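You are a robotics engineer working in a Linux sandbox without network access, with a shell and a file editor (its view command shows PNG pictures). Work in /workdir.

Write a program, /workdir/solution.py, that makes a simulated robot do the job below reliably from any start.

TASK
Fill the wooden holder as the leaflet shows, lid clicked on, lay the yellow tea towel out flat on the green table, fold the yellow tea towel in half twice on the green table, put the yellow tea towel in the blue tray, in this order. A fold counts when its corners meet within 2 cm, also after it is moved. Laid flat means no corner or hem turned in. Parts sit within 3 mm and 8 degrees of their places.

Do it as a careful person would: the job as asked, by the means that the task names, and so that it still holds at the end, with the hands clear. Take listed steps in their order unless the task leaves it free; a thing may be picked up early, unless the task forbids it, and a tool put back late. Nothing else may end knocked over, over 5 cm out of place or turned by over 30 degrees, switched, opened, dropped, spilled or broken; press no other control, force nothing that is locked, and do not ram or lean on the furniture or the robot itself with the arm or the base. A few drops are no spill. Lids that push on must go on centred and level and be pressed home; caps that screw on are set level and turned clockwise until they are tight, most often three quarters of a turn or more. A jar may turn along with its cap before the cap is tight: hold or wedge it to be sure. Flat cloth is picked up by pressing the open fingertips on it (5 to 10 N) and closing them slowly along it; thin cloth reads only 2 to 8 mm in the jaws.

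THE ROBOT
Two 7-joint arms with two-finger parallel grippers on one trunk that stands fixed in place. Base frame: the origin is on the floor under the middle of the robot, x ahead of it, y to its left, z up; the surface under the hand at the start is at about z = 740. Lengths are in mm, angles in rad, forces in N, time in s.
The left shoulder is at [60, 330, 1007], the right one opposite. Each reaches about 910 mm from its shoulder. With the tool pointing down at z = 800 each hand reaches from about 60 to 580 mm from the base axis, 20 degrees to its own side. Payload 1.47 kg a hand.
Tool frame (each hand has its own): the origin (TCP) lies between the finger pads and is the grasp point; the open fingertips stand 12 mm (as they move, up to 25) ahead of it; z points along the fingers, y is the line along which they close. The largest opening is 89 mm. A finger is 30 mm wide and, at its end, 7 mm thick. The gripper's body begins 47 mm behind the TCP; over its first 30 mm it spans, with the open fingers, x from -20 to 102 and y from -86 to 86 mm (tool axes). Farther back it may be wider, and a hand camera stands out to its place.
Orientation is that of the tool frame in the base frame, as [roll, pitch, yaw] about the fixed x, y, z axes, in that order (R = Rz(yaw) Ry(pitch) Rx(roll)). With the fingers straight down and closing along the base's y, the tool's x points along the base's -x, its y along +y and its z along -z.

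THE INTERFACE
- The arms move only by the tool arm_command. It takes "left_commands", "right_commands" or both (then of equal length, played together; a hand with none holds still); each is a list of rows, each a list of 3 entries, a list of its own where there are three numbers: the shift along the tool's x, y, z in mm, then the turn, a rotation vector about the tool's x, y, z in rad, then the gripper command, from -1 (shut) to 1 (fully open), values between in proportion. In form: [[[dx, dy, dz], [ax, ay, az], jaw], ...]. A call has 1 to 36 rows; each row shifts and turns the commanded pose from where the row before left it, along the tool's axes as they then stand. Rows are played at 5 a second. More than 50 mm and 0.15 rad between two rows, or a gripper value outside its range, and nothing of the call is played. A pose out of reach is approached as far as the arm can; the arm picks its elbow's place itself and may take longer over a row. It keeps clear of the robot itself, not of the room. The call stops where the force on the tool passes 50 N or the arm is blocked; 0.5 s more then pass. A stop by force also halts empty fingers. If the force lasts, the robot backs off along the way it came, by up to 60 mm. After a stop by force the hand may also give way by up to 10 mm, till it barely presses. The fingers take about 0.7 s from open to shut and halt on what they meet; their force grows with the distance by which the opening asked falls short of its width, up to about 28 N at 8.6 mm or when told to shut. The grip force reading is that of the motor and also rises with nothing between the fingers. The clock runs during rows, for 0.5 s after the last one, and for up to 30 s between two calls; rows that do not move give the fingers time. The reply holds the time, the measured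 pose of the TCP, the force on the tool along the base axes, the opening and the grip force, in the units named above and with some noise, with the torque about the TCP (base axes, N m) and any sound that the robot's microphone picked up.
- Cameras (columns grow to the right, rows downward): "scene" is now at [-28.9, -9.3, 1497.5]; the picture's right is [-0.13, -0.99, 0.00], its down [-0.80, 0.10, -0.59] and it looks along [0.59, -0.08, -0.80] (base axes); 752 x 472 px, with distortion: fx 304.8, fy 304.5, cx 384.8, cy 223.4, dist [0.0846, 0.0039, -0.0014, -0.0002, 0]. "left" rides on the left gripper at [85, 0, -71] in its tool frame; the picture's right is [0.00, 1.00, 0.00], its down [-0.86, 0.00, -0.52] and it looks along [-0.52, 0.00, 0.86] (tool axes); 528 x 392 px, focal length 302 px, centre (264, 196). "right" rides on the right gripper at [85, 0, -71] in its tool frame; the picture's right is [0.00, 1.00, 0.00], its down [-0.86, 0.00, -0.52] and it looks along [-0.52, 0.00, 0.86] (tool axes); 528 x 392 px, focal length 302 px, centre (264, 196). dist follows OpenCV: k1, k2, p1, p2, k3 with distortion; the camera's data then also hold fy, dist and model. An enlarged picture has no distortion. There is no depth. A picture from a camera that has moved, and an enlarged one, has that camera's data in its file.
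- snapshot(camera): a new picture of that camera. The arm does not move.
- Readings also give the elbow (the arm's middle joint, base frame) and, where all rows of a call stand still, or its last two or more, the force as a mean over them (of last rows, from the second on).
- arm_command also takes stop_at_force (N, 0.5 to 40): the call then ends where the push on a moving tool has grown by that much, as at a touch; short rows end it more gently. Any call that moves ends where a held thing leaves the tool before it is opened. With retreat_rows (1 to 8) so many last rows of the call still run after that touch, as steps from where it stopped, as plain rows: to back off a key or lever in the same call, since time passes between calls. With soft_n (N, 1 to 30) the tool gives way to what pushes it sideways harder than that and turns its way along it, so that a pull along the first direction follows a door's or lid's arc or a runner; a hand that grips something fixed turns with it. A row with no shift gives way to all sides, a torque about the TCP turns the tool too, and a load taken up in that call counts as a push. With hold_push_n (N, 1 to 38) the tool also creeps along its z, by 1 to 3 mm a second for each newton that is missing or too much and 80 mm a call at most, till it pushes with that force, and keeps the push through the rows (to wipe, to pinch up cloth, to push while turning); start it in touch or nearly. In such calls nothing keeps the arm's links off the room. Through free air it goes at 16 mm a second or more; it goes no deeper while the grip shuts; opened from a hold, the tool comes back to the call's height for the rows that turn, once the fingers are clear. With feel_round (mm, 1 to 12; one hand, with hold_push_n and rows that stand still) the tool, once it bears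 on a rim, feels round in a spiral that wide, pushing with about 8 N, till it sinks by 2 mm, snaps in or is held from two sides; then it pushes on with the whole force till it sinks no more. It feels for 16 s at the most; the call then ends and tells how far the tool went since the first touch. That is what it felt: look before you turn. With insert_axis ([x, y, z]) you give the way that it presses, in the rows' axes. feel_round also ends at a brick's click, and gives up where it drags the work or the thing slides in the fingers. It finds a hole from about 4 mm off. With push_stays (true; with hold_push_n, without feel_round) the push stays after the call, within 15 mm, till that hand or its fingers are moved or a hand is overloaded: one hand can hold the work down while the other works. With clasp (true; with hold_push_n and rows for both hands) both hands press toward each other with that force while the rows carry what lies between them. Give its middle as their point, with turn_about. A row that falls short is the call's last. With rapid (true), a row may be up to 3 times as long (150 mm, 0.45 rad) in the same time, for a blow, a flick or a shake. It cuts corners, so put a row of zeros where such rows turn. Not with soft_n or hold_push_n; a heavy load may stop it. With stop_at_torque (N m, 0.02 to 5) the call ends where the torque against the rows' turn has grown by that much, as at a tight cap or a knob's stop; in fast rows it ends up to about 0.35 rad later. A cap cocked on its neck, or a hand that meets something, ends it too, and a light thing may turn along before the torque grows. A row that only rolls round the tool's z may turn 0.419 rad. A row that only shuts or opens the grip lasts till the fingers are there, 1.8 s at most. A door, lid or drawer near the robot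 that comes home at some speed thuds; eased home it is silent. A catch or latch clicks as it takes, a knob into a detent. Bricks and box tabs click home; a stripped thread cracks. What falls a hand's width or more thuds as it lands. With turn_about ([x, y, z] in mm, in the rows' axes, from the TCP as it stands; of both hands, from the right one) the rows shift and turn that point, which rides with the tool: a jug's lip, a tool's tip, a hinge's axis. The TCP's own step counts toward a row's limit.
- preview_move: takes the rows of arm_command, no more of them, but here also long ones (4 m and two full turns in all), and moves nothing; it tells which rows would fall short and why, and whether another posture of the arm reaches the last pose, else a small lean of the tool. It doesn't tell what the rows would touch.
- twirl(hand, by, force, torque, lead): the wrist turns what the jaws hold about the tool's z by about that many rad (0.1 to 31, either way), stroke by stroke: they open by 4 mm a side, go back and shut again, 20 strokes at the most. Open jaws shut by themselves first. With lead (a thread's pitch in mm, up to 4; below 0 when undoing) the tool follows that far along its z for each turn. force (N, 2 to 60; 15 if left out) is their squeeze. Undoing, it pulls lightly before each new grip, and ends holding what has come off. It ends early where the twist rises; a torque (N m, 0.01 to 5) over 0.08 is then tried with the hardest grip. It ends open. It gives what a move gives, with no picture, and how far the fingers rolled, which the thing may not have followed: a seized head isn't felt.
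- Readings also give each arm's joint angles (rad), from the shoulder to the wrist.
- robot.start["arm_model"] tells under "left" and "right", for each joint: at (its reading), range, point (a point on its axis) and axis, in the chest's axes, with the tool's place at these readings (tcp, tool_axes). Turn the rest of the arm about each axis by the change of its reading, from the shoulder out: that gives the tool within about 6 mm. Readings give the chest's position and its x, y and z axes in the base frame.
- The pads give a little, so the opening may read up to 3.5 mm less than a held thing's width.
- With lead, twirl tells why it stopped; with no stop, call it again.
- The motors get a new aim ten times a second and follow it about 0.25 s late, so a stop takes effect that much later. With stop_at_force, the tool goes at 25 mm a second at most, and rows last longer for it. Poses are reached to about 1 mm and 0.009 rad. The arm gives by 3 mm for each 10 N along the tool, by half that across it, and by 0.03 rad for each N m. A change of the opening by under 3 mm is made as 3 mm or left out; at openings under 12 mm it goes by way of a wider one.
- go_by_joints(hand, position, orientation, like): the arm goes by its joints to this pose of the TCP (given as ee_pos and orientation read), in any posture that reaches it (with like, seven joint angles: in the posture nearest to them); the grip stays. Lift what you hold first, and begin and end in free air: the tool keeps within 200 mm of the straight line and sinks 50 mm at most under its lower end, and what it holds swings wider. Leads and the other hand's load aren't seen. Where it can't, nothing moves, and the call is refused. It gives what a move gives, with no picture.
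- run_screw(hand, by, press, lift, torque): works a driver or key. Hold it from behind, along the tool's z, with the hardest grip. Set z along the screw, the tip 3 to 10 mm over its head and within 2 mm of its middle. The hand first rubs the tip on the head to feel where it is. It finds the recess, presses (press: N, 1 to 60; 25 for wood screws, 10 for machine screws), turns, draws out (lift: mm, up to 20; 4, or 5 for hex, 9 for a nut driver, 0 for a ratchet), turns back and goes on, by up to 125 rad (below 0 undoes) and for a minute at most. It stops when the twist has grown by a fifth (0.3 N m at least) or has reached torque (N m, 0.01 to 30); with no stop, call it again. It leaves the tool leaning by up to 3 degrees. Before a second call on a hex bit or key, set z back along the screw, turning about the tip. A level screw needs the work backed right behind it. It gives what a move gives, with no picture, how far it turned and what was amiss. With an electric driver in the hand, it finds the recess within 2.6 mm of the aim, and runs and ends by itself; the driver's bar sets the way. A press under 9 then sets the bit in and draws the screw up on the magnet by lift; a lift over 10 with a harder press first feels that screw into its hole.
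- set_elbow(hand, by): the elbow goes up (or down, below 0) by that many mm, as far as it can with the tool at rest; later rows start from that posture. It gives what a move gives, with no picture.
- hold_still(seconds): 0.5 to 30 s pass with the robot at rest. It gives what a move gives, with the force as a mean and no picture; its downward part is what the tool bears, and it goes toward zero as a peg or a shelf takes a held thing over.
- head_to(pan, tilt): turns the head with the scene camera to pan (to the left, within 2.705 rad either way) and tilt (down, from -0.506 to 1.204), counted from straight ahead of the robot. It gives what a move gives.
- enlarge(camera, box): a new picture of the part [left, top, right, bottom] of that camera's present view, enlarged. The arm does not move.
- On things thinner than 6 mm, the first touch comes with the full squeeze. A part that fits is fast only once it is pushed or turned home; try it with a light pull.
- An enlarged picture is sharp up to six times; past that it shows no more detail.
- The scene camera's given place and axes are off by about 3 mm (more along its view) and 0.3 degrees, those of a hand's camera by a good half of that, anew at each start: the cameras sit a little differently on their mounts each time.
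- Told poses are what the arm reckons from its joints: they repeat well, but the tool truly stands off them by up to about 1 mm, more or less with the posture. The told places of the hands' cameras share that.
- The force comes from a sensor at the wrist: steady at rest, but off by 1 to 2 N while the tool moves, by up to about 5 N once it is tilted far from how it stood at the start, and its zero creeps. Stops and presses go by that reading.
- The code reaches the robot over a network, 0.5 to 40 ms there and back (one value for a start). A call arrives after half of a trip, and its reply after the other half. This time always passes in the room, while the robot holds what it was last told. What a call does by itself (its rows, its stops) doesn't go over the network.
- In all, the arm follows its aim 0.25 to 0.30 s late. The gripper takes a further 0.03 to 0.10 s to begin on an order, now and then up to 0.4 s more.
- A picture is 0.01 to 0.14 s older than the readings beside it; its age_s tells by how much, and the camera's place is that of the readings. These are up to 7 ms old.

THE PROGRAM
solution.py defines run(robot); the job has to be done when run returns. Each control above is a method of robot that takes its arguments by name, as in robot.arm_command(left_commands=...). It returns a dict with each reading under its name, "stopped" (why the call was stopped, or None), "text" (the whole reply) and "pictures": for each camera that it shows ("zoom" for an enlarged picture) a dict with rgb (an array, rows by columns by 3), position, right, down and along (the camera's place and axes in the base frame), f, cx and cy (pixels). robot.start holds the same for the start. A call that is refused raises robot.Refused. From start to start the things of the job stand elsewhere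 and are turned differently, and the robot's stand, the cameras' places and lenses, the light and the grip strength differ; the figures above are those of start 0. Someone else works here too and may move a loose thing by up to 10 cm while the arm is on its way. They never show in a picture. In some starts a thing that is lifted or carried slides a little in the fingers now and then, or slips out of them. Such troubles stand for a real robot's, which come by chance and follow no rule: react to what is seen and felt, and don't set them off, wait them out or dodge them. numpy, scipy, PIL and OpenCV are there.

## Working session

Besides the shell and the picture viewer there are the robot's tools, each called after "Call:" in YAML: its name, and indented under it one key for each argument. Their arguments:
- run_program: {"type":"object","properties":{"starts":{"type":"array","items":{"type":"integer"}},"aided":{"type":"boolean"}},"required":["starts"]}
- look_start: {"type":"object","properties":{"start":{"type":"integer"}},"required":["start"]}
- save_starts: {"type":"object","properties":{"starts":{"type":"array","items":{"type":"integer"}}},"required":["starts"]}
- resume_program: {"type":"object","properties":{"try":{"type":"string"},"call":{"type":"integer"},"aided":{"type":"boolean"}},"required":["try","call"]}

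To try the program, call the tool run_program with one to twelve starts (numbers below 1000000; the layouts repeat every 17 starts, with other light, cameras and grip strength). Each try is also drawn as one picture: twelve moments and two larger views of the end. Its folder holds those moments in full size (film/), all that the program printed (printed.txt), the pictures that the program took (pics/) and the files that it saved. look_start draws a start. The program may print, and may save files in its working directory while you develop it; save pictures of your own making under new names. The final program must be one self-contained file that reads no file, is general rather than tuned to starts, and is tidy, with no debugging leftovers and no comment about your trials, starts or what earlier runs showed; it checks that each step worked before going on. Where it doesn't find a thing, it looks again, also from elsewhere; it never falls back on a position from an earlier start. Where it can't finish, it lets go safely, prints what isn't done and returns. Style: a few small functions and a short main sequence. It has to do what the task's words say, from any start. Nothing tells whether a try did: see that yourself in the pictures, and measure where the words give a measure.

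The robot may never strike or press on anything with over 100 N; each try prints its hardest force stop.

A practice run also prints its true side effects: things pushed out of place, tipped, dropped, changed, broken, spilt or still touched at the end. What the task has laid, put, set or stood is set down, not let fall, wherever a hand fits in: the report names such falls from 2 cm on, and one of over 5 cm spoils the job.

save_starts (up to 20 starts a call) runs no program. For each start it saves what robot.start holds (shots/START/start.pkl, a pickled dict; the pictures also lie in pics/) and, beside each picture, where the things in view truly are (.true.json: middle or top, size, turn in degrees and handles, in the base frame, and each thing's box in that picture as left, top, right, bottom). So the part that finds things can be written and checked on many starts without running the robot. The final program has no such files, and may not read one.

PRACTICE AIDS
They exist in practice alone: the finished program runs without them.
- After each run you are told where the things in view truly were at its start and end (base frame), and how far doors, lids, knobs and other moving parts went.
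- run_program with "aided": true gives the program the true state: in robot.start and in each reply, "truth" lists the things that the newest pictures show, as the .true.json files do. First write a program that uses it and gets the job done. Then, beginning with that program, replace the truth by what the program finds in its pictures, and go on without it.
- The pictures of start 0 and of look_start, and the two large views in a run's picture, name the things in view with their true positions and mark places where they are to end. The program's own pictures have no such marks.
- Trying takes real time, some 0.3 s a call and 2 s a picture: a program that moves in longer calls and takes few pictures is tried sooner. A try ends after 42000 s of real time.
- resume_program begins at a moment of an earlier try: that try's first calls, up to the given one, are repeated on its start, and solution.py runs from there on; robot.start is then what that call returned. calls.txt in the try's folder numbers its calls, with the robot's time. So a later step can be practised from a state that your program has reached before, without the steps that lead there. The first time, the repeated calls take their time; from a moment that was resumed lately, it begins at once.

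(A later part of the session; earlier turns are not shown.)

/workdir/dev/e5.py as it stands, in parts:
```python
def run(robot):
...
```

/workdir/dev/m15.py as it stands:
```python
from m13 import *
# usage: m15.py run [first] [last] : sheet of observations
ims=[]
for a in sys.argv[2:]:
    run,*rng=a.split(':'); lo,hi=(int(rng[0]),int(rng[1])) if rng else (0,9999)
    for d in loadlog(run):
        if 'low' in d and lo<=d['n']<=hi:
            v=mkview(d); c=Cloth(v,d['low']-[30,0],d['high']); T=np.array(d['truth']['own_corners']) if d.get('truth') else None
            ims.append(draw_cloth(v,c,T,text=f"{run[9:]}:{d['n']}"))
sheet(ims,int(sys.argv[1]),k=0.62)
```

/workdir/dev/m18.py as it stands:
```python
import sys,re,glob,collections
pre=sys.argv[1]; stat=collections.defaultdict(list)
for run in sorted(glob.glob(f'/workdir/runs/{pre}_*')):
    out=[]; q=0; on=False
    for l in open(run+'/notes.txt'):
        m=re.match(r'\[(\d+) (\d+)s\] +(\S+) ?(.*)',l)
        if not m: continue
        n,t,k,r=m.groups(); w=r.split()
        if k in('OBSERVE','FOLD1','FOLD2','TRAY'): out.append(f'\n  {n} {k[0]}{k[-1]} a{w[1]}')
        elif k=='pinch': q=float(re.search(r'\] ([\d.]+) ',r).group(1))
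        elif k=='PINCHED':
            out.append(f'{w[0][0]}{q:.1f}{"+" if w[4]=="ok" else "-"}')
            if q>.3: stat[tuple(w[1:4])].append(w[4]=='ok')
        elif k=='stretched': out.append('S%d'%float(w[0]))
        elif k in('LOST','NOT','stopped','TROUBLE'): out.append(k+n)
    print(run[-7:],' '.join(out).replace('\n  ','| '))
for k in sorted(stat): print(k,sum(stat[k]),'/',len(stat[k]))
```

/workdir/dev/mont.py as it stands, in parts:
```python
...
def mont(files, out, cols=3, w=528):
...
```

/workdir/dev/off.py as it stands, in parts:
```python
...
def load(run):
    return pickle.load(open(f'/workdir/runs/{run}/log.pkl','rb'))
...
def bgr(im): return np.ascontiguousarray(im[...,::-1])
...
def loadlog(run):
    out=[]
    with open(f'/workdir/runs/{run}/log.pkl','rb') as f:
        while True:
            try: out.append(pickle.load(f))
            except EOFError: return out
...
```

```bash
cd /workdir; for s in 6 9; do echo == $s; grep -A200 -m1 "OBSERVE" runs/010_start$s/notes.txt | cut -c1-250 | head -80; done; cat dev/m13.py
```

```text
== 6
[263 310s] OBSERVE area 42 [111. 220. 147. 261.] [0.13, 0.09, 0.08, 0.06, 0.06] [[332, -105, 741], [401, -201, 741], [599, -102, 741], [473, 30, 741]] open 0.29 top 802.0 sides [118. 221. 182. 195.]
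[263 310s] place [525.5 -25. ] -0.14 11.31
[265 315s] pinch right [ 406.68 -206.31] 0.09 14.98 [-7.8  -8.72] 0.07
[269 327s] PINCHED right 40 30 9 ok 4.35 4.75 7.2 6.0 5.2 [1.5 0.  0. ]
[271 332s] pinch left [586.07  -5.03] 0.13 1.85 [-3.29 -0.93] 0.14
[275 341s] PINCHED left 40 30 9 ok 2.15 2.45 3.4 2.9 2.9 [-2.53  0.    0.  ]
[278 351s]   stretched 371.65 [[317, -293, 1027], [341, -319, 1205], [339, 4, 1054], [333, 25, 1130]] open 0.14 top 1237.0 sides [181. 357.  79. 335.]
[281 362s]   laid 371.65 [[464, -205, 743], [334, -285, 765], [490, 38, 741], [370, 39, 741]] open 0.33 top 802.0 sides [154. 360. 120. 261.]
[281 362s]    release at [array([ 331.24, -287.98,   30.3 ]), array([332.26,  67.88,  29.9 ])]
[289 370s] OBSERVE area 62 [399. 171. 293. 198.] [0.73, 0.43, 0.09, 0.06, 0.05] [[465, -205, 743], [358, -270, 759], [489, 37, 741], [370, 38, 741]] open 0.44 top 789.0 sides [126. 334. 119. 261.]
[289 370s] place [530.5 -25. ] -0.14 12.99
[291 377s] pinch left [490.44  37.72] 0.73 -8.09 [-2.69 -2.53] 0.61
[295 385s] PINCHED left 40 30 9 ok 2.15 2.65 3.4 1.9 1.9 [-2.71  0.    0.  ]
[297 388s] pinch right [ 491.81 -256.08] 0.43 20.63 [-20.83   5.51] 0.14
[301 396s] PINCHED right 40 30 9 EMPTY 3.25 3.15 2.9 0.0 0.0 [-0.58  0.    0.  ]
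[304 398s] pinch right [ 470.98 -250.56] 0.43 8.23 [ 3.1  -9.86] 0.15
[308 406s] PINCHED right 40 30 9 ok 3.15 3.85 2.9 9.6 9.6 [-0.62  0.    0.  ]
[311 418s]   stretched 531.58 [[352, -389, 1195], [333, -216, 1026], [343, 165, 1206], [331, -47, 983]] open 0.13 top 1223.0 sides [243. 421. 308. 403.]
[314 428s]   laid 531.58 [[349, -321, 761], [514, -137, 754], [316, 221, 767], [564, 31, 741]] open 0.48 top 785.0 sides [247. 409. 313. 413.]
[314 428s]    release at [array([331.79, 194.19,  30.9 ]), array([ 331.44, -321.44,   31.3 ])]
[322 437s] OBSERVE area 87 [542. 258. 205. 304.] [0.55, 0.46, 0.21, 0.12, 0.08] [[334, -321, 764], [514, -137, 754], [313, 221, 743], [563, 31, 741]] open 0.61 top 764.0 sides [258. 411. 314. 421.]
[322 437s] place [530.5 -25. ] -0.14 12.99
[324 440s] pinch right [ 313.89 -324.46] 0.12 10.82 [-11.22  -3.56] 0.07
[328 449s] PINCHED right 44 36 6 ok 3.03 3.93 3.5 1.9 1.9 [0.63 0.   0.  ]
[331 454s] pinch left [ 528.31 -141.25] 0.55 9.76 [-8.06  1.64] 0.14
[335 462s] PINCHED left 44 36 6 ok 2.73 3.43 3.1 2.4 2.4 [0.11 0.   0.  ]
[338 470s]   stretched 221.34 [[341, -260, 1236], [351, 11, 1226], [314, 36, 806], [335, -266, 815]] open 0.1 top 1236.0 sides [271. 422. 303. 421.]
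[341 483s]   laid 221.34 [[720, -173, 782], [776, 63, 769], [370, 193, 741], [309, -111, 751]] open 0.9 top 782.0 sides [243. 427. 310. 417.]
[341 483s]    release at [array([ 712.96, -163.59,   16.2 ]), array([742.91,  53.87,  15.78])]
[349 494s] OBSERVE area 141 [305. 440. 304. 446.] [0.74, 0.3, 0.24, 0.18, 0.03] [[729, -217, 741], [787, 79, 755], [370, 193, 741], [309, -111, 751]] open 0.95 top 756.0 sides [302. 433. 310. 433.]
[349 494s] FLAT
[351 497s] pinch right [ 304.72 -105.81] 0.2 6.78 [ -5.12 -14.97] 0.48
[355 510s] PINCHED right 40 30 8 EMPTY 2.35 2.25 8.0 0.0 0.0 [0.56 0.   0.  ]
[358 513s] pinch right [ 299.59 -120.77] 0.2 2.26 [-4.84 -6.24] 0.37
[362 522s] PINCHED right 40 30 8 ok 2.05 2.35 3.8 1.9 1.9 [0.56 0.   0.  ]
[364 525s] pinch left [370.98 191.8 ] 0.2 24.15 [-24.91 -23.18] 0.6
[368 538s] PINCHED left 40 30 8 ok 2.25 2.45 7.7 2.4 2.4 [-1.01  0.    0.  ]
[370 542s]   drawn 230.1 [[491, -187, 742], [548, 111, 754], [122, 204, 789], [96, -92, 789]] open 0.89 top 800.0 sides [304. 437. 297. 409.]
[372 545s] target [575.65 116.35] [] [[491, -187, 742], [548, 111, 754], [128, 201, 792], [108, -94, 793]] open 0.87 top 809.0 sides [304. 431. 296. 397.]
[373 545s] target [ 503.63 -178.97] [] [[491, -187, 742], [548, 111, 754], [128, 201, 792], [108, -94, 793]] open 0.87 top 809.0 sides [304. 431. 296. 397.]
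[376 553s]   over [575.65 116.35] [ 503.63 -178.97] [[498, -191, 744], [569, 107, 753], [575, 114, 756], [485, -138, 742]] open 0.44 top 768.0 sides [306.  10. 268.  55.]
[376 553s]    release at [array([ 488.34, -150.6 ,   16.7 ]), array([550.18,  98.1 ,  17.3 ])]
[384 566s] FOLD1 area 62 [319. 191. 312. 195.] [0.55, 0.55, 0.35, 0.08] [[499, -191, 743], [569, 107, 754], [569, 115, 749], [483, -139, 744]] open 0.43 top 773.0 sides [306.   9. 268.  54.]
[386 570s] pinch left [396.54 162.86] 0.2 2.3 [-6.27  5.7 ] 0.45
[390 579s] PINCHED left 40 30 8 ok 2.95 3.15 4.1 3.1 3.1 [-1.06  0.    0.  ]
[393 585s] pinch right [584.1  110.43] 0.2 45.58 [-33.79  16.97] 0.08
[393 585s] NOT THERE
[393 585s] TROUBLE 
[393 585s] real 1393.8
== 9
[271 323s] OBSERVE area 43 [245. 146. 197. 209.] [0.67, 0.15, 0.11, 0.07, 0.05] [[635, -123, 741], [722, -200, 752], [864, -25, 741], [720, 72, 741]] open 0.28 top 801.0 sides [117. 226. 174. 213.]
[271 323s] place [ 670.68 -180.  ] 0.0 25.0
[273 328s] pinch left [723.16  72.25] 0.67 -6.36 [-2.81 -1.08] 0.47
[277 341s] PINCHED left 44 36 9 ok 1.55 2.85 8.2 8.5 1.9 [-0.78  0.11 -0.11]
[279 345s] pinch right [ 751.23 -204.53] 0.07 34.0 [-34.95  -6.51] 0.13
[283 354s] PINCHED right 44 36 9 ok 4.23 4.53 3.5 4.1 3.7 [1.73 0.   0.  ]
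[286 366s]   stretched 434.21 [[478, -306, 1021], [491, -411, 1230], [487, -102, 958], [490, 69, 1215]] open 0.16 top 1242.0 sides [234. 412. 309. 422.]
[289 377s]   laid 434.21 [[652, -314, 741], [475, -402, 793], [686, -71, 741], [464, 51, 778]] open 0.54 top 805.0 sides [204. 396. 256. 412.]
[289 377s]    release at [array([482.66,  29.  ,  31.2 ]), array([ 481.75, -391.69,   30.8 ])]
[297 385s] OBSERVE area 82 [482. 139. 309. 293.] [0.51, 0.36, 0.11, 0.11, 0.11] [[652, -313, 741], [450, -382, 769], [686, -71, 741], [446, 56, 741]] open 0.57 top 798.0 sides [215. 391. 272. 423.]
[297 385s] place [ 670.68 -180.  ] 0.0 25.0
[299 390s] pinch left [449.01  54.35] 0.51 -3.79 [-4.78  0.25] 0.46
[303 399s] PINCHED left 44 36 9 ok 1.93 2.83 3.5 2.2 2.2 [-1.07  0.    0.  ]
[306 404s] pinch right [718.61 -68.51] 0.36 0.05 [-0.58  4.04] 0.39
[310 413s] PINCHED right 44 36 9 ok 2.43 3.13 3.8 2.2 2.2 [0.4 0.  0. ]
[313 422s]   stretched 237.51 [[512, -71, 789], [474, -311, 818], [507, -332, 1222], [494, -29, 1222]] open 0.1 top 1224.0 sides [245. 406. 303. 435.]
[316 434s]   laid 237.51 [[459, -13, 741], [464, -325, 747], [896, -319, 778], [870, -38, 778]] open 0.92 top 778.0 sides [312. 433. 282. 413.]
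[316 434s]    release at [array([864.53, -60.42,  17.22]), array([ 871.61, -298.53,   17.7 ])]
[324 445s] OBSERVE area 140 [314. 445. 308. 442.] [0.67, 0.57, 0.36, 0.13] [[459, -13, 741], [464, -325, 747], [905, -326, 744], [901, -20, 741]] open 0.95 top 752.0 sides [312. 441. 306. 442.]
[324 445s] FLAT
[326 449s] pinch left [463.13 -15.45] 0.2 -6.88 [-3.37  2.37] 0.57
[330 461s] PINCHED left 40 30 8 ok 2.15 2.35 7.3 3.0 3.0 [-0.79  0.    0.  ]
[332 464s] pinch right [ 472.06 -329.17] 0.2 11.43 [-16.25  10.6 ] 0.46
[336 473s] PINCHED right 40 30 8 ok 2.65 2.75 3.3 1.5 1.5 [0.79 0.   0.  ]
[338 476s]   drawn 217.51 [[248, -10, 800], [246, -303, 786], [684, -321, 742], [681, -9, 741]] open 0.93 top 800.0 sides [293. 441. 312. 437.]
[340 480s] target [687.9  -16.81] [] [[272, -10, 806], [271, -303, 790], [684, -321, 742], [681, -9, 741]] open 0.87 top 815.0 sides [293. 416. 312. 414.]
[341 480s] target [ 699.13 -324.5 ] [] [[272, -10, 806], [271, -303, 791], [684, -321, 742], [681, -9, 741]] open 0.87 top 815.0 sides [293. 416. 312. 414.]
[343 486s] LOST [3.0, 0.0] stopped in row 7 (right hand): the held thing left the tool; the commanded pose is now the measured one
[343 486s] TROUBLE 
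[343 486s] real 1064.64
from off import *
def draw_cloth(v,c,truth=None,res=1.25,text=''):
    g=c.grid; im=np.uint8(np.nan_to_num(sample(v.rgb,v.pixels(at_height(g.xy,741)))))[...,::-1].copy()
    pts=g.xy[c.mask]
    def px(p): return tuple(int(x) for x in ((np.array(p[:2])-g.low)/g.cell)[::-1].round())
    if len(pts)<10: return im[::-1,::-1].copy()
    for p in c.outline()[::3]: cv2.circle(im,px(p),0,(255,0,255),-1)
    for k in c.corners: cv2.line(im,px(k.xy),px(k.xy+18*heading(k.outward)),(0,0,255) if k.quality>.4 else (255,0,0),2)
    if truth is not None:
        for p in truth: cv2.circle(im,px(p),5,(0,0,0),1)
    lo=np.maximum(((pts.min(0)-50-g.low)/g.cell).astype(int),0); hi=((pts.max(0)+50-g.low)/g.cell).astype(int)
    im=im[lo[0]:hi[0],lo[1]:hi[1]][::-1,::-1].copy()
    for k in c.corners:
        if k.quality>.1:
            u,w=px(k.xy+25*heading(k.outward)); cv2.putText(im,f'{k.quality:.2f}'[1:],(im.shape[1]-1-(u-lo[1])-12,im.shape[0]-1-(w-lo[0])+4),0,.45,(255,255,255),1)
    cv2.putText(im,text,(3,14),0,.5,(255,255,255),1)
    return im
def sheet(ims,cols,out='/workdir/view/m.png',k=1.0):
    ims=[cv2.resize(i,None,fx=k,fy=k,interpolation=cv2.INTER_AREA) for i in ims]; rows=[]
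    for i in range(0,len(ims),cols):
        r=ims[i:i+cols]; H=max(x.shape[0] for x in r); rows.append(np.hstack([np.pad(x,((0,H-x.shape[0]+3),(0,3),(0,0))) for x in r]))
    W=max(r.shape[1] for r in rows); cv2.imwrite(out,np.vstack([np.pad(r,((0,0),(0,W-r.shape[1]),(0,0))) for r in rows]))
if __name__=='__main__':
    ims=[]
    for run in ('008_start8','008_start12'):
        for d in loadlog(run):
            if d['tag'] in('released zoom','flat zoom','pile','corner','tip'):
                v=mkview(d); t0=time.time(); c=Cloth(v,(280,-400),(900,450)); T=np.array(d['truth']['own_corners'])
                print(d['tag'],round(time.time()-t0,2),[(round(k.quality,2),int(np.linalg.norm(T[:,:2]-k.xy,axis=1).min()),k.faults) for k in c.corners if k.quality>.12])
                ims.append(draw_cloth(v,c,T))
    sheet(ims,5)
```

```bash
cd /workdir/dev; python3 m15.py 5 010_start6 010_start9; ls ../view | head; cat mont.py
```

```text
a.png
m.png
n.png
sc0.png
sc12.png
sc6.png
import sys, cv2, numpy as np, glob
def mont(files, out, cols=3, w=528):
    ims=[]
    for f in files:
        im=cv2.imread(f) if isinstance(f,str) else f
        im=cv2.resize(im,(w,int(im.shape[0]*w/im.shape[1])),interpolation=cv2.INTER_AREA)
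        if isinstance(f,str): cv2.putText(im,f.split('/')[-1][:-4],(5,18),0,0.55,(0,0,255),2)
        ims.append(im)
    rows=[]
    for i in range(0,len(ims),cols):
        r=ims[i:i+cols]; H=max(x.shape[0] for x in r)
        r=[np.pad(x,((0,H-x.shape[0]),(0,0),(0,0))) for x in r]+[np.zeros((H,w,3),np.uint8)]*(cols-len(r))
        rows.append(np.hstack(r))
    cv2.imwrite(out,np.vstack(rows))
if __name__=='__main__':
    mont(sys.argv[3:], '/workdir/view/m.png', int(sys.argv[1]), int(sys.argv[2]))
```

View /workdir/view/m.png

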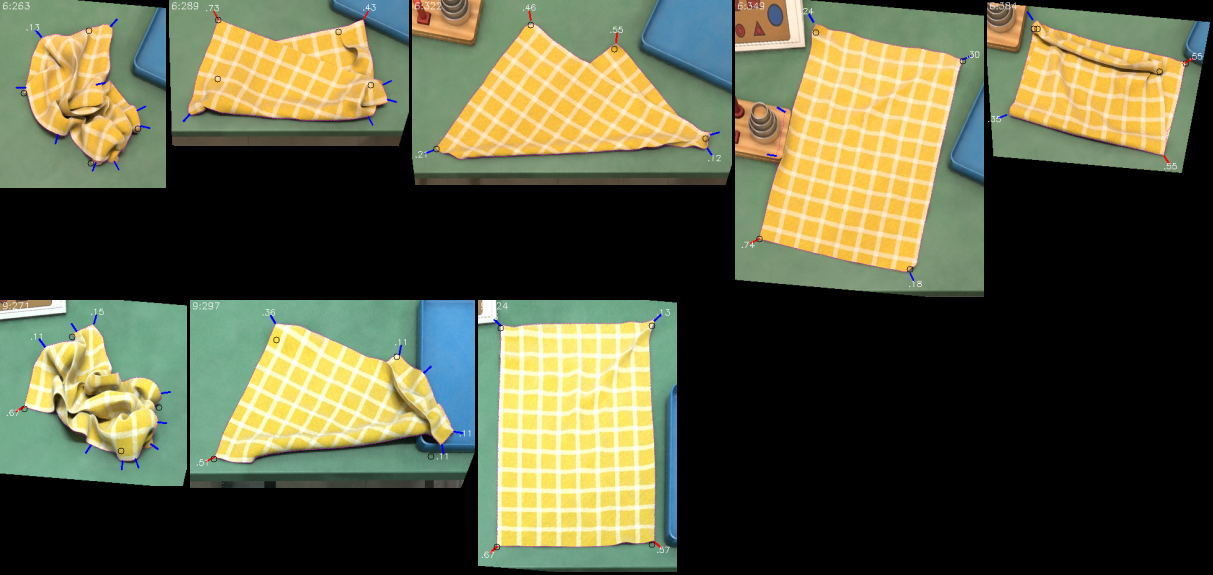

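```bash
cd /workdir/dev; cat > m19.py <<'EOF'
from off import *
# usage: m19.py cols width run:lo:hi[:tagprefix] ... : raw kept pictures
ims=[]
for a in sys.argv[3:]:
    run,lo,hi,*tag=a.split(':')
    for d in loadlog(run):
        if int(lo)<=d['n']<=int(hi) and 'rgb' in d and (not tag or any(d['tag'].startswith(t) for t in tag[0].split(','))):
            im=bgr(d['rgb'])
            if d['tag'].startswith('peek') and im.shape[1]>700: im=cv2.resize(im[40:400,150:630],None,fx=1.5,fy=1.5,interpolation=cv2.INTER_CUBIC)
            cv2.putText(im,f"{run[9:]}:{d['n']} {d['tag']}",(5,22),0,.7,(0,0,255),2); ims.append(im)
mont(ims,'/workdir/view/m.png',int(sys.argv[1]),int(sys.argv[2]))
EOF
python3 m19.py 3 520 010_start6:338:380 
```

```text
(no output)
```

View /workdir/view/m.png

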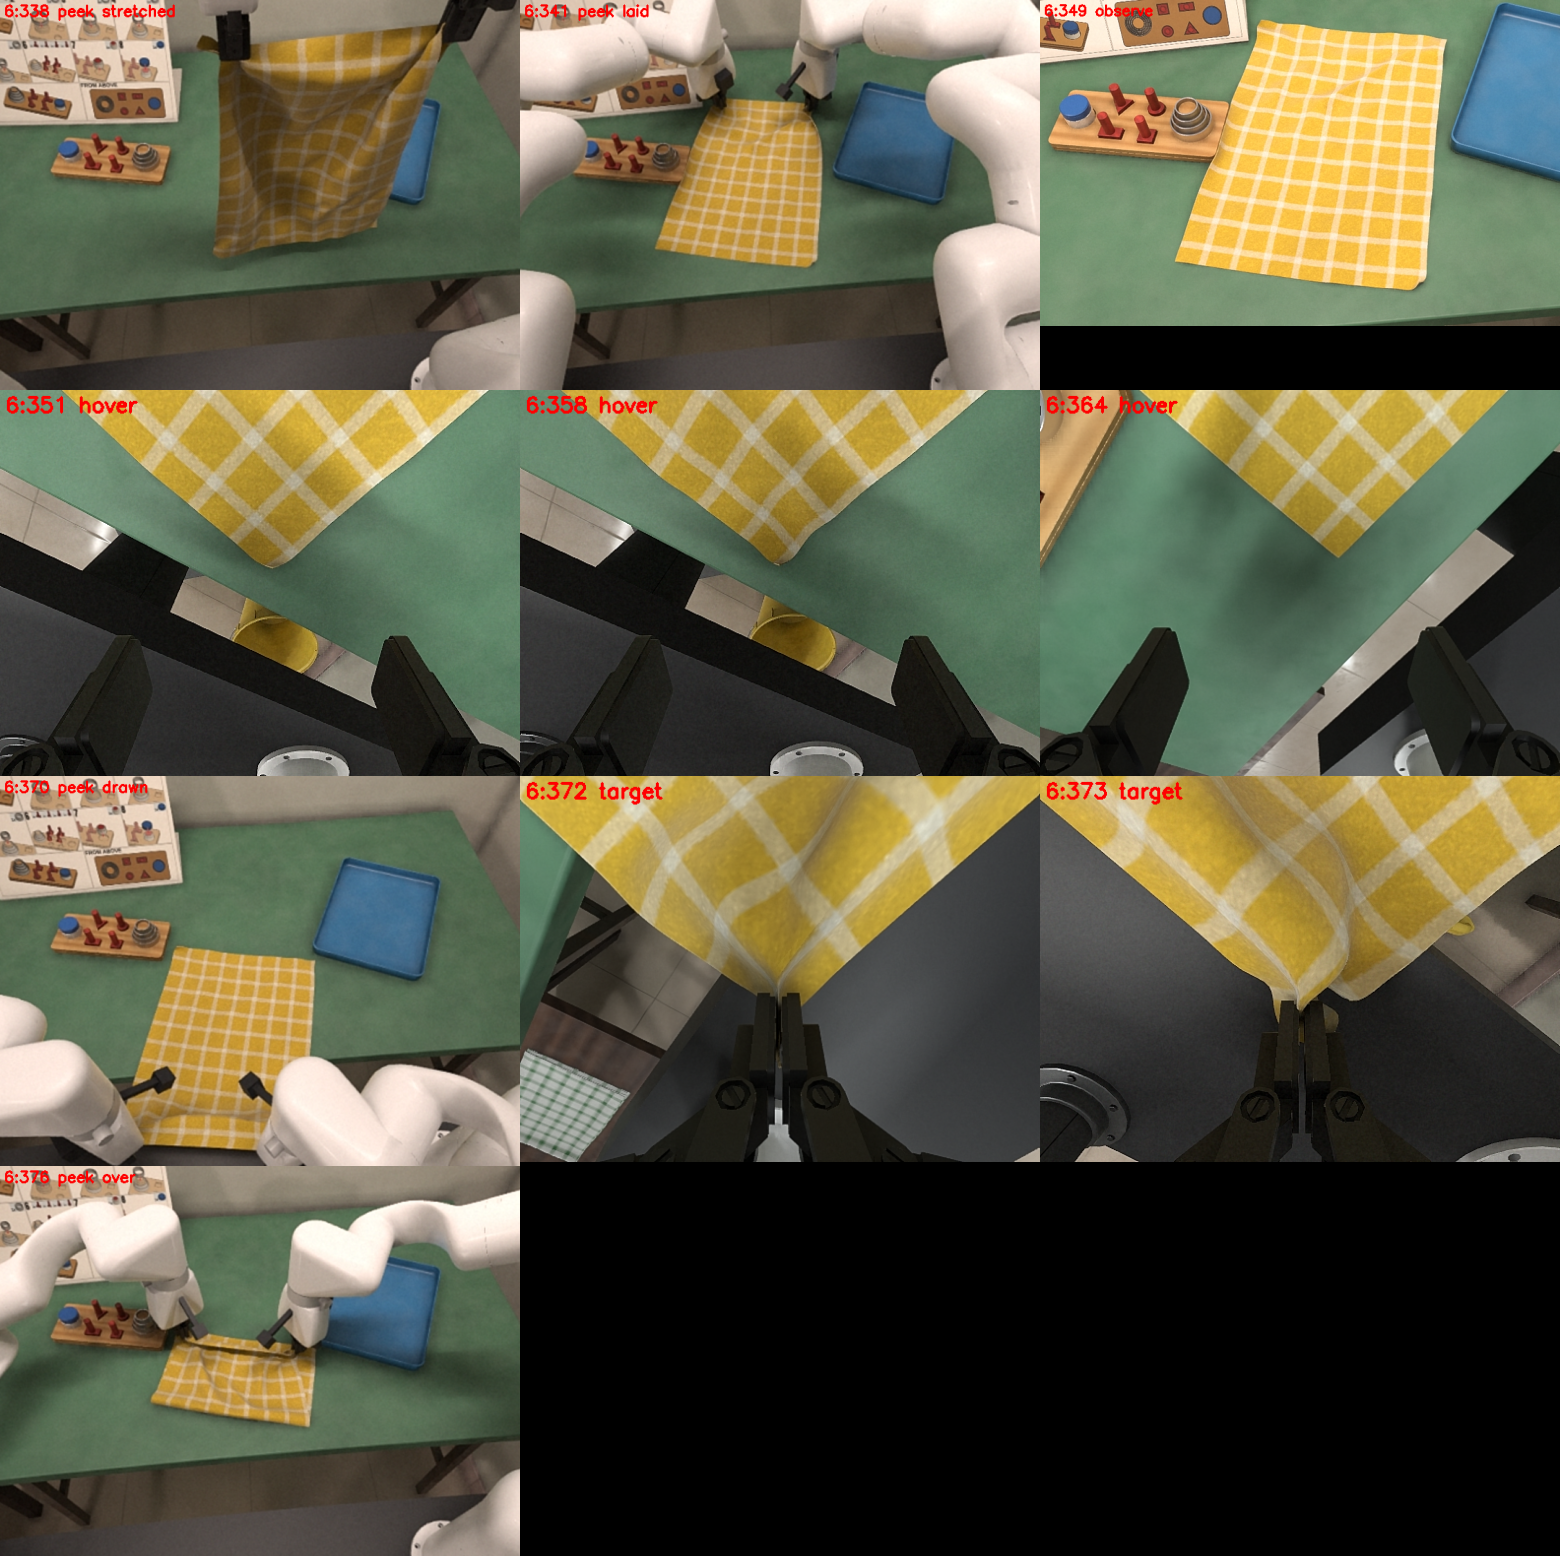

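```bash
cd /workdir; for s in 0 1 3 4 7 10 13; do echo == $s; grep -B4 "LOST" runs/010_start$s/notes.txt | grep -v " pinch " | cut -c1-170; done; grep -h SLIPPED runs/010_*/notes.txt | cut -c1-100; grep -c SLIPPED runs/010_*/notes.txt runs/009_*/notes.txt; cd dev; python3 m18.py 010 | cut -c1-700
```

```text
== 0
[430 684s] PINCHED right 30 26 6 ok 2.1 1.5 2.5 2.3 2.3 [0.77 0.   0.  ]
[436 696s] PINCHED left 30 26 6 ok 2.5 1.8 3.2 1.7 1.7 [-0.78  0.    0.  ]
[437 702s] LOST [2.3, 0.7] None
== 1
[271 325s] PINCHED right 30 26 9 ok 1.9 1.1 2.5 2.4 2.4 [0.44 0.   0.  ]
[277 338s] PINCHED left 30 26 9 ok 2.1 1.7 2.5 1.1 1.1 [-1.72  0.    0.  ]
[278 345s] LOST [2.4, 0.0] stopped in row 30 (left hand): the held thing left the tool; the commanded pose is now the measured one
== 3
[266 389s] PINCHED left 30 26 9 ok 1.6 1.1 8.2 2.4 2.9 [0.84 0.   0.  ]
[273 401s] PINCHED right 30 26 9 ok 2.1 1.2 2.5 1.7 1.7 [-0.83  0.    0.  ]
[274 408s] LOST [2.4, 0.0] stopped in row 34 (right hand): the held thing left the tool; the commanded pose is now the measured one
--
[364 623s] PINCHED left 30 26 6 EMPTY 2.0 1.2 3.4 0.0 0.0 [-0.88  0.    0.  ]
[371 634s] PINCHED left 30 26 6 ok 2.1 1.4 2.7 1.2 1.2 [-0.86  0.    0.  ]
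[372 640s] LOST [2.4, 0.7] None
== 4
[247 339s] PINCHED right 60 38 6 ok 5.85 9.45 3.3 5.7 6.1 [1.25 0.   0.  ]
[253 356s] PINCHED left 60 38 6 ok 4.05 6.65 8.2 1.7 1.7 [0.19 0.   0.  ]
[254 358s] LOST [8.0, 0.0] stopped in row 10 (left hand): the held thing left the tool; the commanded pose is now the measured one
== 7
== 10
[344 492s] PINCHED right 40 30 6 ok 2.25 2.85 3.4 2.0 2.0 [0.73 0.   0.  ]
[350 506s] PINCHED left 40 30 6 ok 2.95 3.15 5.9 2.9 2.9 [-0.77  0.    0.  ]
[353 513s]   stretched 230.29 [[494, -34, 1203], [483, -275, 1194], [486, -264, 795], [455, -52, 818]] open 0.09 top 1223.0 sides [241. 399. 215. 387.]
[355 520s] LOST [0.0, 2.4] stopped in row 7 (right hand): the held thing left the tool; the commanded pose is now the measured one
== 13
[35 43s] SLIPPED 38.4 [523.9 470.6] stopped in row 1 (left hand): the held thing left the tool; the 
[194 236s] SLIPPED 30.0 [478.1 287.9] stopped in row 11 (left hand): the held thing left the tool; t
[208 251s] SLIPPED 33.1 [434.6 316.8] None
[16 22s] SLIPPED 48.1 [514.4 339.4] stopped in row 5 (left hand): the held thing left the tool; the 
runs/010_start0/notes.txt:0
runs/010_start1/notes.txt:0
runs/010_start10/notes.txt:0
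runs/010_start13/notes.txt:0
runs/010_start3/notes.txt:0
runs/010_start4/notes.txt:0
runs/010_start6/notes.txt:3
runs/010_start7/notes.txt:1
runs/010_start9/notes.txt:0
runs/009_start0/notes.txt:0
runs/009_start1/notes.txt:0
runs/009_start10/notes.txt:0
runs/009_start11/notes.txt:0
runs/009_start13/notes.txt:0
runs/009_start14/notes.txt:0
runs/009_start2/notes.txt:1
runs/009_start3/notes.txt:0
runs/009_start4/notes.txt:0
runs/009_start6/notes.txt:0
runs/009_start7/notes.txt:0
runs/009_start9/notes.txt:1
_start0 | 269 OE a32 l0.1+ r0.2+ S433 | 296 OE a75 r0.0+ l0.8+ S384 | 322 OE a75 r0.6+ NOT331 | 338 OE a78 r0.6+ l0.4+ S244 | 365 OE a124 r0.7+ l0.2- l0.2+ S228 | 398 OE a123 l0.7+ r0.7+ S231 | 424 OE a128 r0.7+ l0.6+ LOST437 | 445 OE a36 l0.0+ r0.2+ S327 TROUBLE466
_start1 | 240 OE a46 NOT242 | 245 OE a46 NOT247 | 250 OE a46 NOT252 | 255 OE a46 NOT257 | 260 OE a46 NOT262 | 265 OE a46 r0.0+ l0.6+ LOST278 | 287 OE a39 l0.1+ NOT296 | 303 OE a40 l0.2+ r0.1+ stopped316 S147 TROUBLE323
start10 | 262 OE a44 r0.0+ l0.7- l0.7+ S348 | 295 OE a98 l0.6+ NOT304 | 311 OE a97 l0.1+ r0.6+ S267 | 338 OE a128 r0.8+ l0.7+ S230 LOST355 | 364 OE a38 l0.2+ r0.1+ S326 | 391 OE a49 TROUBLE391
start13 | 236 OE a44 l0.2+ NOT245 | 252 OE a47 l0.3+ r0.0+ S535 | 278 OE a83 l0.2- l0.2+ r0.5+ S265 | 312 OE a139 l0.7+ r0.8+ S255 | 338 OE a113 r0.7+ l0.1+ S192 | 364 OE a90 r0.7- r0.7+ l0.3+ stopped385 S172 | 399 OE a92 r0.6+ l0.5+ S511 | 425 OE a83 l0.1+ r0.6- r0.6- r0.6+ S236 TROUBLE460
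_start3 | 208 OE a42 l0.2+ r0.1+ S181 | 234 OE a52 r0.8+ l0.2+ S390 | 260 OE a124 l0.3+ r0.5+ LOST274 | 283 OE a39 l0.4+ r0.1+ S178 | 309 OE a51 l0.7+ NOT318 | 325 OE a51 l0.2+ r0.3+ S320 | 352 OE a89 r0.2+ l0.7- l0.7+ LOST372 | 380 OE a30 l0.1+ r0.6+ S195 TROUBLE400
_start4 | 214 OE a36 r0.2+ l0.2+ S506 | 241 OE a85 r0.2+ l0.6+ LOST254 | 263 OE a37 NOT265 | 268 OE a37 r0.1- r0.1+ l0.1- l0.1- l0.1+ S310 | 317 OE a88 r0.7+ l0.3+ S251 | 343 OE a83 r0.2- r0.2+ l0.1+ S400 | 376 OE a122 l0.2+ r0.4+ S521 | 402 OE a73 l0.1+ r0.4- r0.4- r0.4- NOT430 TROUBLE432
_start6 | 263 OE a42 r0.1+ l0.1+ S371 | 289 OE a62 l0.7+ r0.4- r0.4+ S531 | 322 OE a87 r0.1+ l0.6+ S221 | 349 OE a141 r0.2- r0.2+ l0.2+ | 384 F1 a62 l0.2+ NOT393 TROUBLE393
_start7 | 224 OE a40 NOT226 | 229 OE a40 NOT231 | 234 OE a40 NOT236 | 239 OE a40 NOT241 | 244 OE a40 NOT246 | 249 OE a40 NOT251 | 254 OE a40 NOT256 | 259 OE a40 NOT261 TROUBLE261
_start9 | 271 OE a43 l0.7+ r0.1+ S434 | 297 OE a82 l0.5+ r0.4+ S237 | 324 OE a140 l0.2+ r0.2+ LOST343 TROUBLE343
('30', '26', '6') 5 / 6
('30', '26', '9') 3 / 3
('40', '30', '6') 4 / 6
('40', '30', '9') 8 / 10
('44', '36', '6') 4 / 4
('44', '36', '9') 8 / 12
('60', '38', '6') 6 / 6
('60', '38', '9') 3 / 3
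```

```bash
cd /workdir; grep "PINCHED\|stretched" runs/010_start0/notes.txt | cut -c1-120; sed -n 335,345p runs/010_start9/calls.txt | cut -c1-300; grep -h "PART1" runs/010_*/notes.txt | cut -c1-60; grep -h "real" runs/010_*/notes.txt | grep -v PART
```

```text
[275 324s] PINCHED left 30 26 9 ok 2.3 2.1 2.8 6.9 3.3 [-0.46  0.    0.  ]
[282 344s] PINCHED right 30 26 9 ok 2.47 2.27 8.4 5.3 2.0 [-0.22  0.29 -0.07]
[285 356s]   stretched 433.76 [[437, 108, 1192], [431, 7, 984], [459, -342, 1180], [434, -159, 1039]] open 0.1 top 1258.
[302 395s] PINCHED right 44 36 9 ok 2.73 3.23 7.9 7.6 2.3 [2.06 0.   0.  ]
[308 407s] PINCHED left 44 36 9 ok 2.93 3.33 3.6 2.3 2.3 [0.21 0.   0.  ]
[311 416s]   stretched 384.47 [[423, 99, 928], [431, 112, 1224], [453, -327, 1213], [449, -91, 1159]] open 0.13 top 1236
[328 454s] PINCHED right 60 38 9 ok 2.25 5.65 7.9 2.6 2.6 [-0.76  0.    0.  ]
[344 485s] PINCHED right 40 30 9 ok 2.15 2.55 3.1 2.6 2.6 [-0.59  0.    0.  ]
[351 501s] PINCHED left 40 30 9 ok 2.65 2.95 3.8 3.3 3.3 [-2.32  0.    0.  ]
[354 510s]   stretched 244.84 [[438, 33, 1207], [433, -272, 1220], [440, -268, 785], [393, -5, 814]] open 0.1 top 1221.0
[371 552s] PINCHED right 44 36 6 ok 1.83 2.73 8.0 2.6 2.6 [0.81 0.   0.  ]
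[377 569s] PINCHED left 44 36 6 EMPTY 2.63 2.93 8.0 0.0 0.0 [-0.77  0.    0.  ]
[384 581s] PINCHED left 44 36 6 ok 2.73 3.23 3.8 2.3 2.3 [-0.83  0.    0.  ]
[387 588s]   stretched 228.89 [[443, 57, 829], [425, -237, 813], [438, -269, 1213], [424, 22, 1223]] open 0.11 top 1223.
[404 629s] PINCHED left 60 38 9 ok 2.55 5.65 8.2 3.6 3.6 [-0.79  0.    0.  ]
[410 641s] PINCHED right 60 38 9 ok 2.05 5.55 3.8 7.9 2.6 [0.79 0.   0.  ]
[413 649s]   stretched 231.47 [[434, 37, 1215], [431, -264, 1223], [482, -242, 790], [418, 35, 829]] open 0.11 top 1224.
[430 684s] PINCHED right 30 26 6 ok 2.1 1.5 2.5 2.3 2.3 [0.77 0.   0.  ]
[436 696s] PINCHED left 30 26 6 ok 2.5 1.8 3.2 1.7 1.7 [-0.78  0.    0.  ]
[451 733s] PINCHED left 60 38 9 ok 8.55 10.65 8.6 8.2 7.6 [-0.99  0.    0.  ]
[458 753s] PINCHED right 60 38 9 ok 1.75 5.35 8.1 3.6 3.6 [-0.09  0.    0.  ]
[461 764s]   stretched 327.19 [[375, 14, 1099], [441, -11, 1169], [449, -312, 1240], [493, -63, 1093]] open 0.16 top 124
335 471.8 s arm_command
336 472.8 s arm_command
337 476.1 s arm_command
338 476.1 s snapshot
339 479.5 s arm_command
340 479.5 s snapshot
341 479.6 s snapshot
342 484.1 s arm_command
343 485.9 s arm_command
[265 306s] PART1 DONE real 380.61 scene error [ -0.84   0.95
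[236 277s] PART1 DONE real 328.52 scene error [ 1.93 -3.69 -
[258 313s] PART1 DONE real 406.68 scene error [  2.08  -2.63
[232 270s] PART1 DONE real 330.16 scene error [-1.08  0.8  -
[204 254s] PART1 DONE real 320.13 scene error [ 2.19 -0.21  
[210 254s] PART1 DONE real 308.85 scene error [ 6.23  1.53 -
[259 308s] PART1 DONE real 360.25 scene error [-5.46  2.66 -
[220 263s] PART1 DONE real 314.61 scene error [ 0.06 -0.36 -
[267 320s] PART1 DONE real 419.76 scene error [-0.58  3.86 -
[466 780s] real 2360.98
[323 458s] real 1055.01
[391 612s] real 1662.16
[460 761s] real 2168.18
[400 701s] real 2284.54
[432 735s] real 2288.34
[393 585s] real 1393.8
[261 310s] real 371.05
[343 486s] real 1064.64
```

```bash
cd /workdir; python3 - <<'EOF'
import json,glob
for s in range(17):
    f=glob.glob(f'shots/{s}/pics/*scene.true.json')
    if not f: continue
    d=json.load(open(f[0])); d=d if isinstance(d,list) else d.get('things',d)
    T={t['name']:t for t in d}
    if s==0: print(list(T)); print(T['yellow tea towel']); print([t for n,t in T.items() if 'tray' in n or 'table' in n])
    tr=[t for n,t in T.items() if 'tray' in n][0]; h=[t for n,t in T.items() if 'holder' in n][0]; tw=T['yellow tea towel']
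    g=lambda t:(t.get('middle') or t.get('top'))
    print(s,'tray',g(tr),tr.get('turn'),'holder',g(h),h.get('turn'),'towel',g(tw),tw.get('size'))
EOF
grep -h "own_corners" -r runs/009_start11/printed.txt | head -2; grep -A12 "OBSERVE" runs/009_start11/notes.txt | tail -30 | cut -c1-200
```

```text
['wooden holder', 'large pastry ring', 'medium pastry ring', 'small pastry ring', 'tiny pastry ring', 'round cake stamp', 'square cake stamp', 'triangular cake stamp', 'oblong cake stamp', 'dye pot', 'dye pot lid', 'yellow tea towel', 'green table', 'tray']
{'name': 'yellow tea towel', 'centre': [661.0, -109.0, 762.0], 'corners': [[813.0, -120.0, 755.0], [674.0, 2.0, 766.0], [550.0, -137.0, 768.0], [626.0, -209.0, 753.0]], 'top_z': 818.0, 'own_corners': [[556.0, -128.0, 741.0], [653.0, -205.0, 741.0], [801.0, -85.0, 741.0], [674.0, 2.0, 766.0]], 'lies_open': 0.2, 'box': [355, 180, 420, 218]}
[{'name': 'green table', 'top': [715.0, -50.0, 740.0], 'size': [1180.0, 680.0], 'yaw': -90.0}, {'name': 'tray', 'top': [600.0, -458.0, 744.0], 'size': [229.0, 299.0], 'yaw': -81.0}]
0 tray [600.0, -458.0, 744.0] None holder None None towel None None
1 tray [617.0, -296.0, 744.0] None holder None None towel None None
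2 tray [595.0, -363.0, 744.0] None holder None None towel None None
3 tray [488.0, -502.0, 744.0] None holder None None towel None None
4 tray [620.0, -292.0, 744.0] None holder None None towel None None
5 tray [744.0, -426.0, 744.0] None holder None None towel None None
6 tray [600.0, -350.0, 744.0] None holder None None towel None None
7 tray [534.0, -362.0, 744.0] None holder None None towel None None
8 tray [496.0, -304.0, 744.0] None holder None None towel None None
9 tray [605.0, -466.0, 744.0] None holder None None towel None None
10 tray [668.0, -534.0, 744.0] None holder None None towel None None
11 tray [702.0, -489.0, 744.0] None holder None None towel None None
12 tray [630.0, -363.0, 744.0] None holder None None towel None None
13 tray [546.0, -438.0, 744.0] None holder None None towel None None
14 tray [556.0, -425.0, 744.0] None holder None None towel None None
15 tray [626.0, -548.0, 744.0] None holder None None towel None None
16 tray [692.0, -394.0, 744.0] None holder None None towel None None
[361 499s]   hanging 0 [[505, -139, 907], [516, -84, 823], [527, -169, 1058], [522, -110, 1321]] open 0.13 top 1325.0 sides [101. 250. 270. 415.]
[367 512s] OBSERVE area 63 [0.44, 0.35, 0.13, 0.08, 0.08] [[499, 57, 743], [481, 46, 741], [598, 206, 741], [493, 477, 762]] open 0.46 top 776.0 sides [ 21. 198. 291. 420.]
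[367 512s] place [ 655.52 -120.  ] 0.0 10.0
[369 516s] pinch left [506.73 490.35] 0.03 [(array([-21.77,  -1.05]), np.float64(0.07))] [-1.23  0.    0.  ]
[372 523s] pinched l [495.6, 470.1, 764.9] [-1.11, -0.0, -0.0] F=[-2.4, -0.8, 7.1] w=2.0 
[375 528s] pinch right [618.86 210.48] 0.35 [(array([-2.13,  0.12]), np.float64(0.56))] [0.33 0.28 0.1 ]
[378 536s] pinched r [586.8, 221.2, 770.8] [0.48, 0.22, 0.12] F=[-1.1, 1.6, 8.3] w=3.1 
[382 547s] stopped stopped in row 4 (right hand): the force on the tool changed by as much as was asked; the commanded 
[383 547s]   stretched 265.7 [[496, -26, 805], [430, -262, 871], [515, -259, 1206], [488, 26, 1225]] open 0.13 top 1237.0 sides [254. 346. 287. 423.]
[386 559s]   laid 265.7 [[431, -12, 741], [471, -315, 763], [898, -255, 761], [857, 23, 767]] open 0.91 top 771.0 sides [306. 431. 281. 428.]
[392 568s] OBSERVE area 140 [0.73, 0.24, 0.19, 0.18] [[431, -12, 741], [471, -316, 763], [904, -265, 741], [875, 24, 742]] open 0.96 top 763.0 sides [307. 437. 290. 445.]
[392 568s] place [ 655.52 -125.  ] 0.0 10.0
[394 572s] pinch left [431.33 -11.56] 0.73 [(array([-1.98,  1.49]), np.float64(0.56))] [-0.7  0.   0. ]
[397 579s] pinched l [447.4, -25.5, 766.2] [-0.68, 0.0, -0.01] F=[-0.4, 0.8, 7.2] w=2.3 
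[400 584s] pinch right [ 481.5  -325.27] 0.18 [] [1.13 0.   0.  ]
[403 596s] pinched r [492.0, -304.4, 766.7] [1.14, 0.0, -0.0] F=[-1.6, 1.2, 8.2] w=8.6 
[404 597s] LOST [2.3, 0.0] stopped in row 2 (right hand): the held thing left the tool; the commanded pose is now the measured one
[410 604s] OBSERVE area 138 [0.61, 0.36, 0.33, 0.25] [[429, -11, 752], [453, -312, 750], [899, -272, 741], [870, 26, 741]] open 0.95 top 752.0 sides [302. 448. 299. 443.]
[410 604s] place [ 655.52 -125.  ] 0.0 10.0
[412 609s] pinch left [430.92 -15.57] 0.25 [(array([-2.89,  4.73]), np.float64(0.24))] [-0.68  0.    0.  ]
[415 617s] pinched l [446.3, -26.2, 766.3] [-0.72, 0.01, -0.0] F=[-0.4, -0.2, 7.0] w=2.3 
[418 621s] pinch right [ 458.86 -316.66] 0.61 [(array([-13.22,   4.39]), np.float64(0.58))] [0.87 0.   0.  ]
[421 633s] pinched r [463.1, -296.3, 766.0] [0.76, 0.0, 0.0] F=[-1.7, 1.7, 8.5] w=0.0 
[422 634s] LOST [2.3, 0.0] None
[428 641s] OBSERVE area 135 [0.68, 0.33, 0.27, 0.18] [[426, -11, 763], [442, -306, 742], [887, -279, 741], [861, 23, 741]] open 0.93 top 763.0 sides [296. 446. 303. 437.]
[428 641s] place [ 655.52 -125.  ] 0.0 10.0
[430 646s] pinch left [869.41  24.11] 0.27 [(array([-5.09, -1.05]), np.float64(0.5))] [0.04 0.85 0.03]
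[430 646s] NOT THERE
[430 646s] TROUBLE the towel does not lie flat
[430 646s] real 1366.08
```

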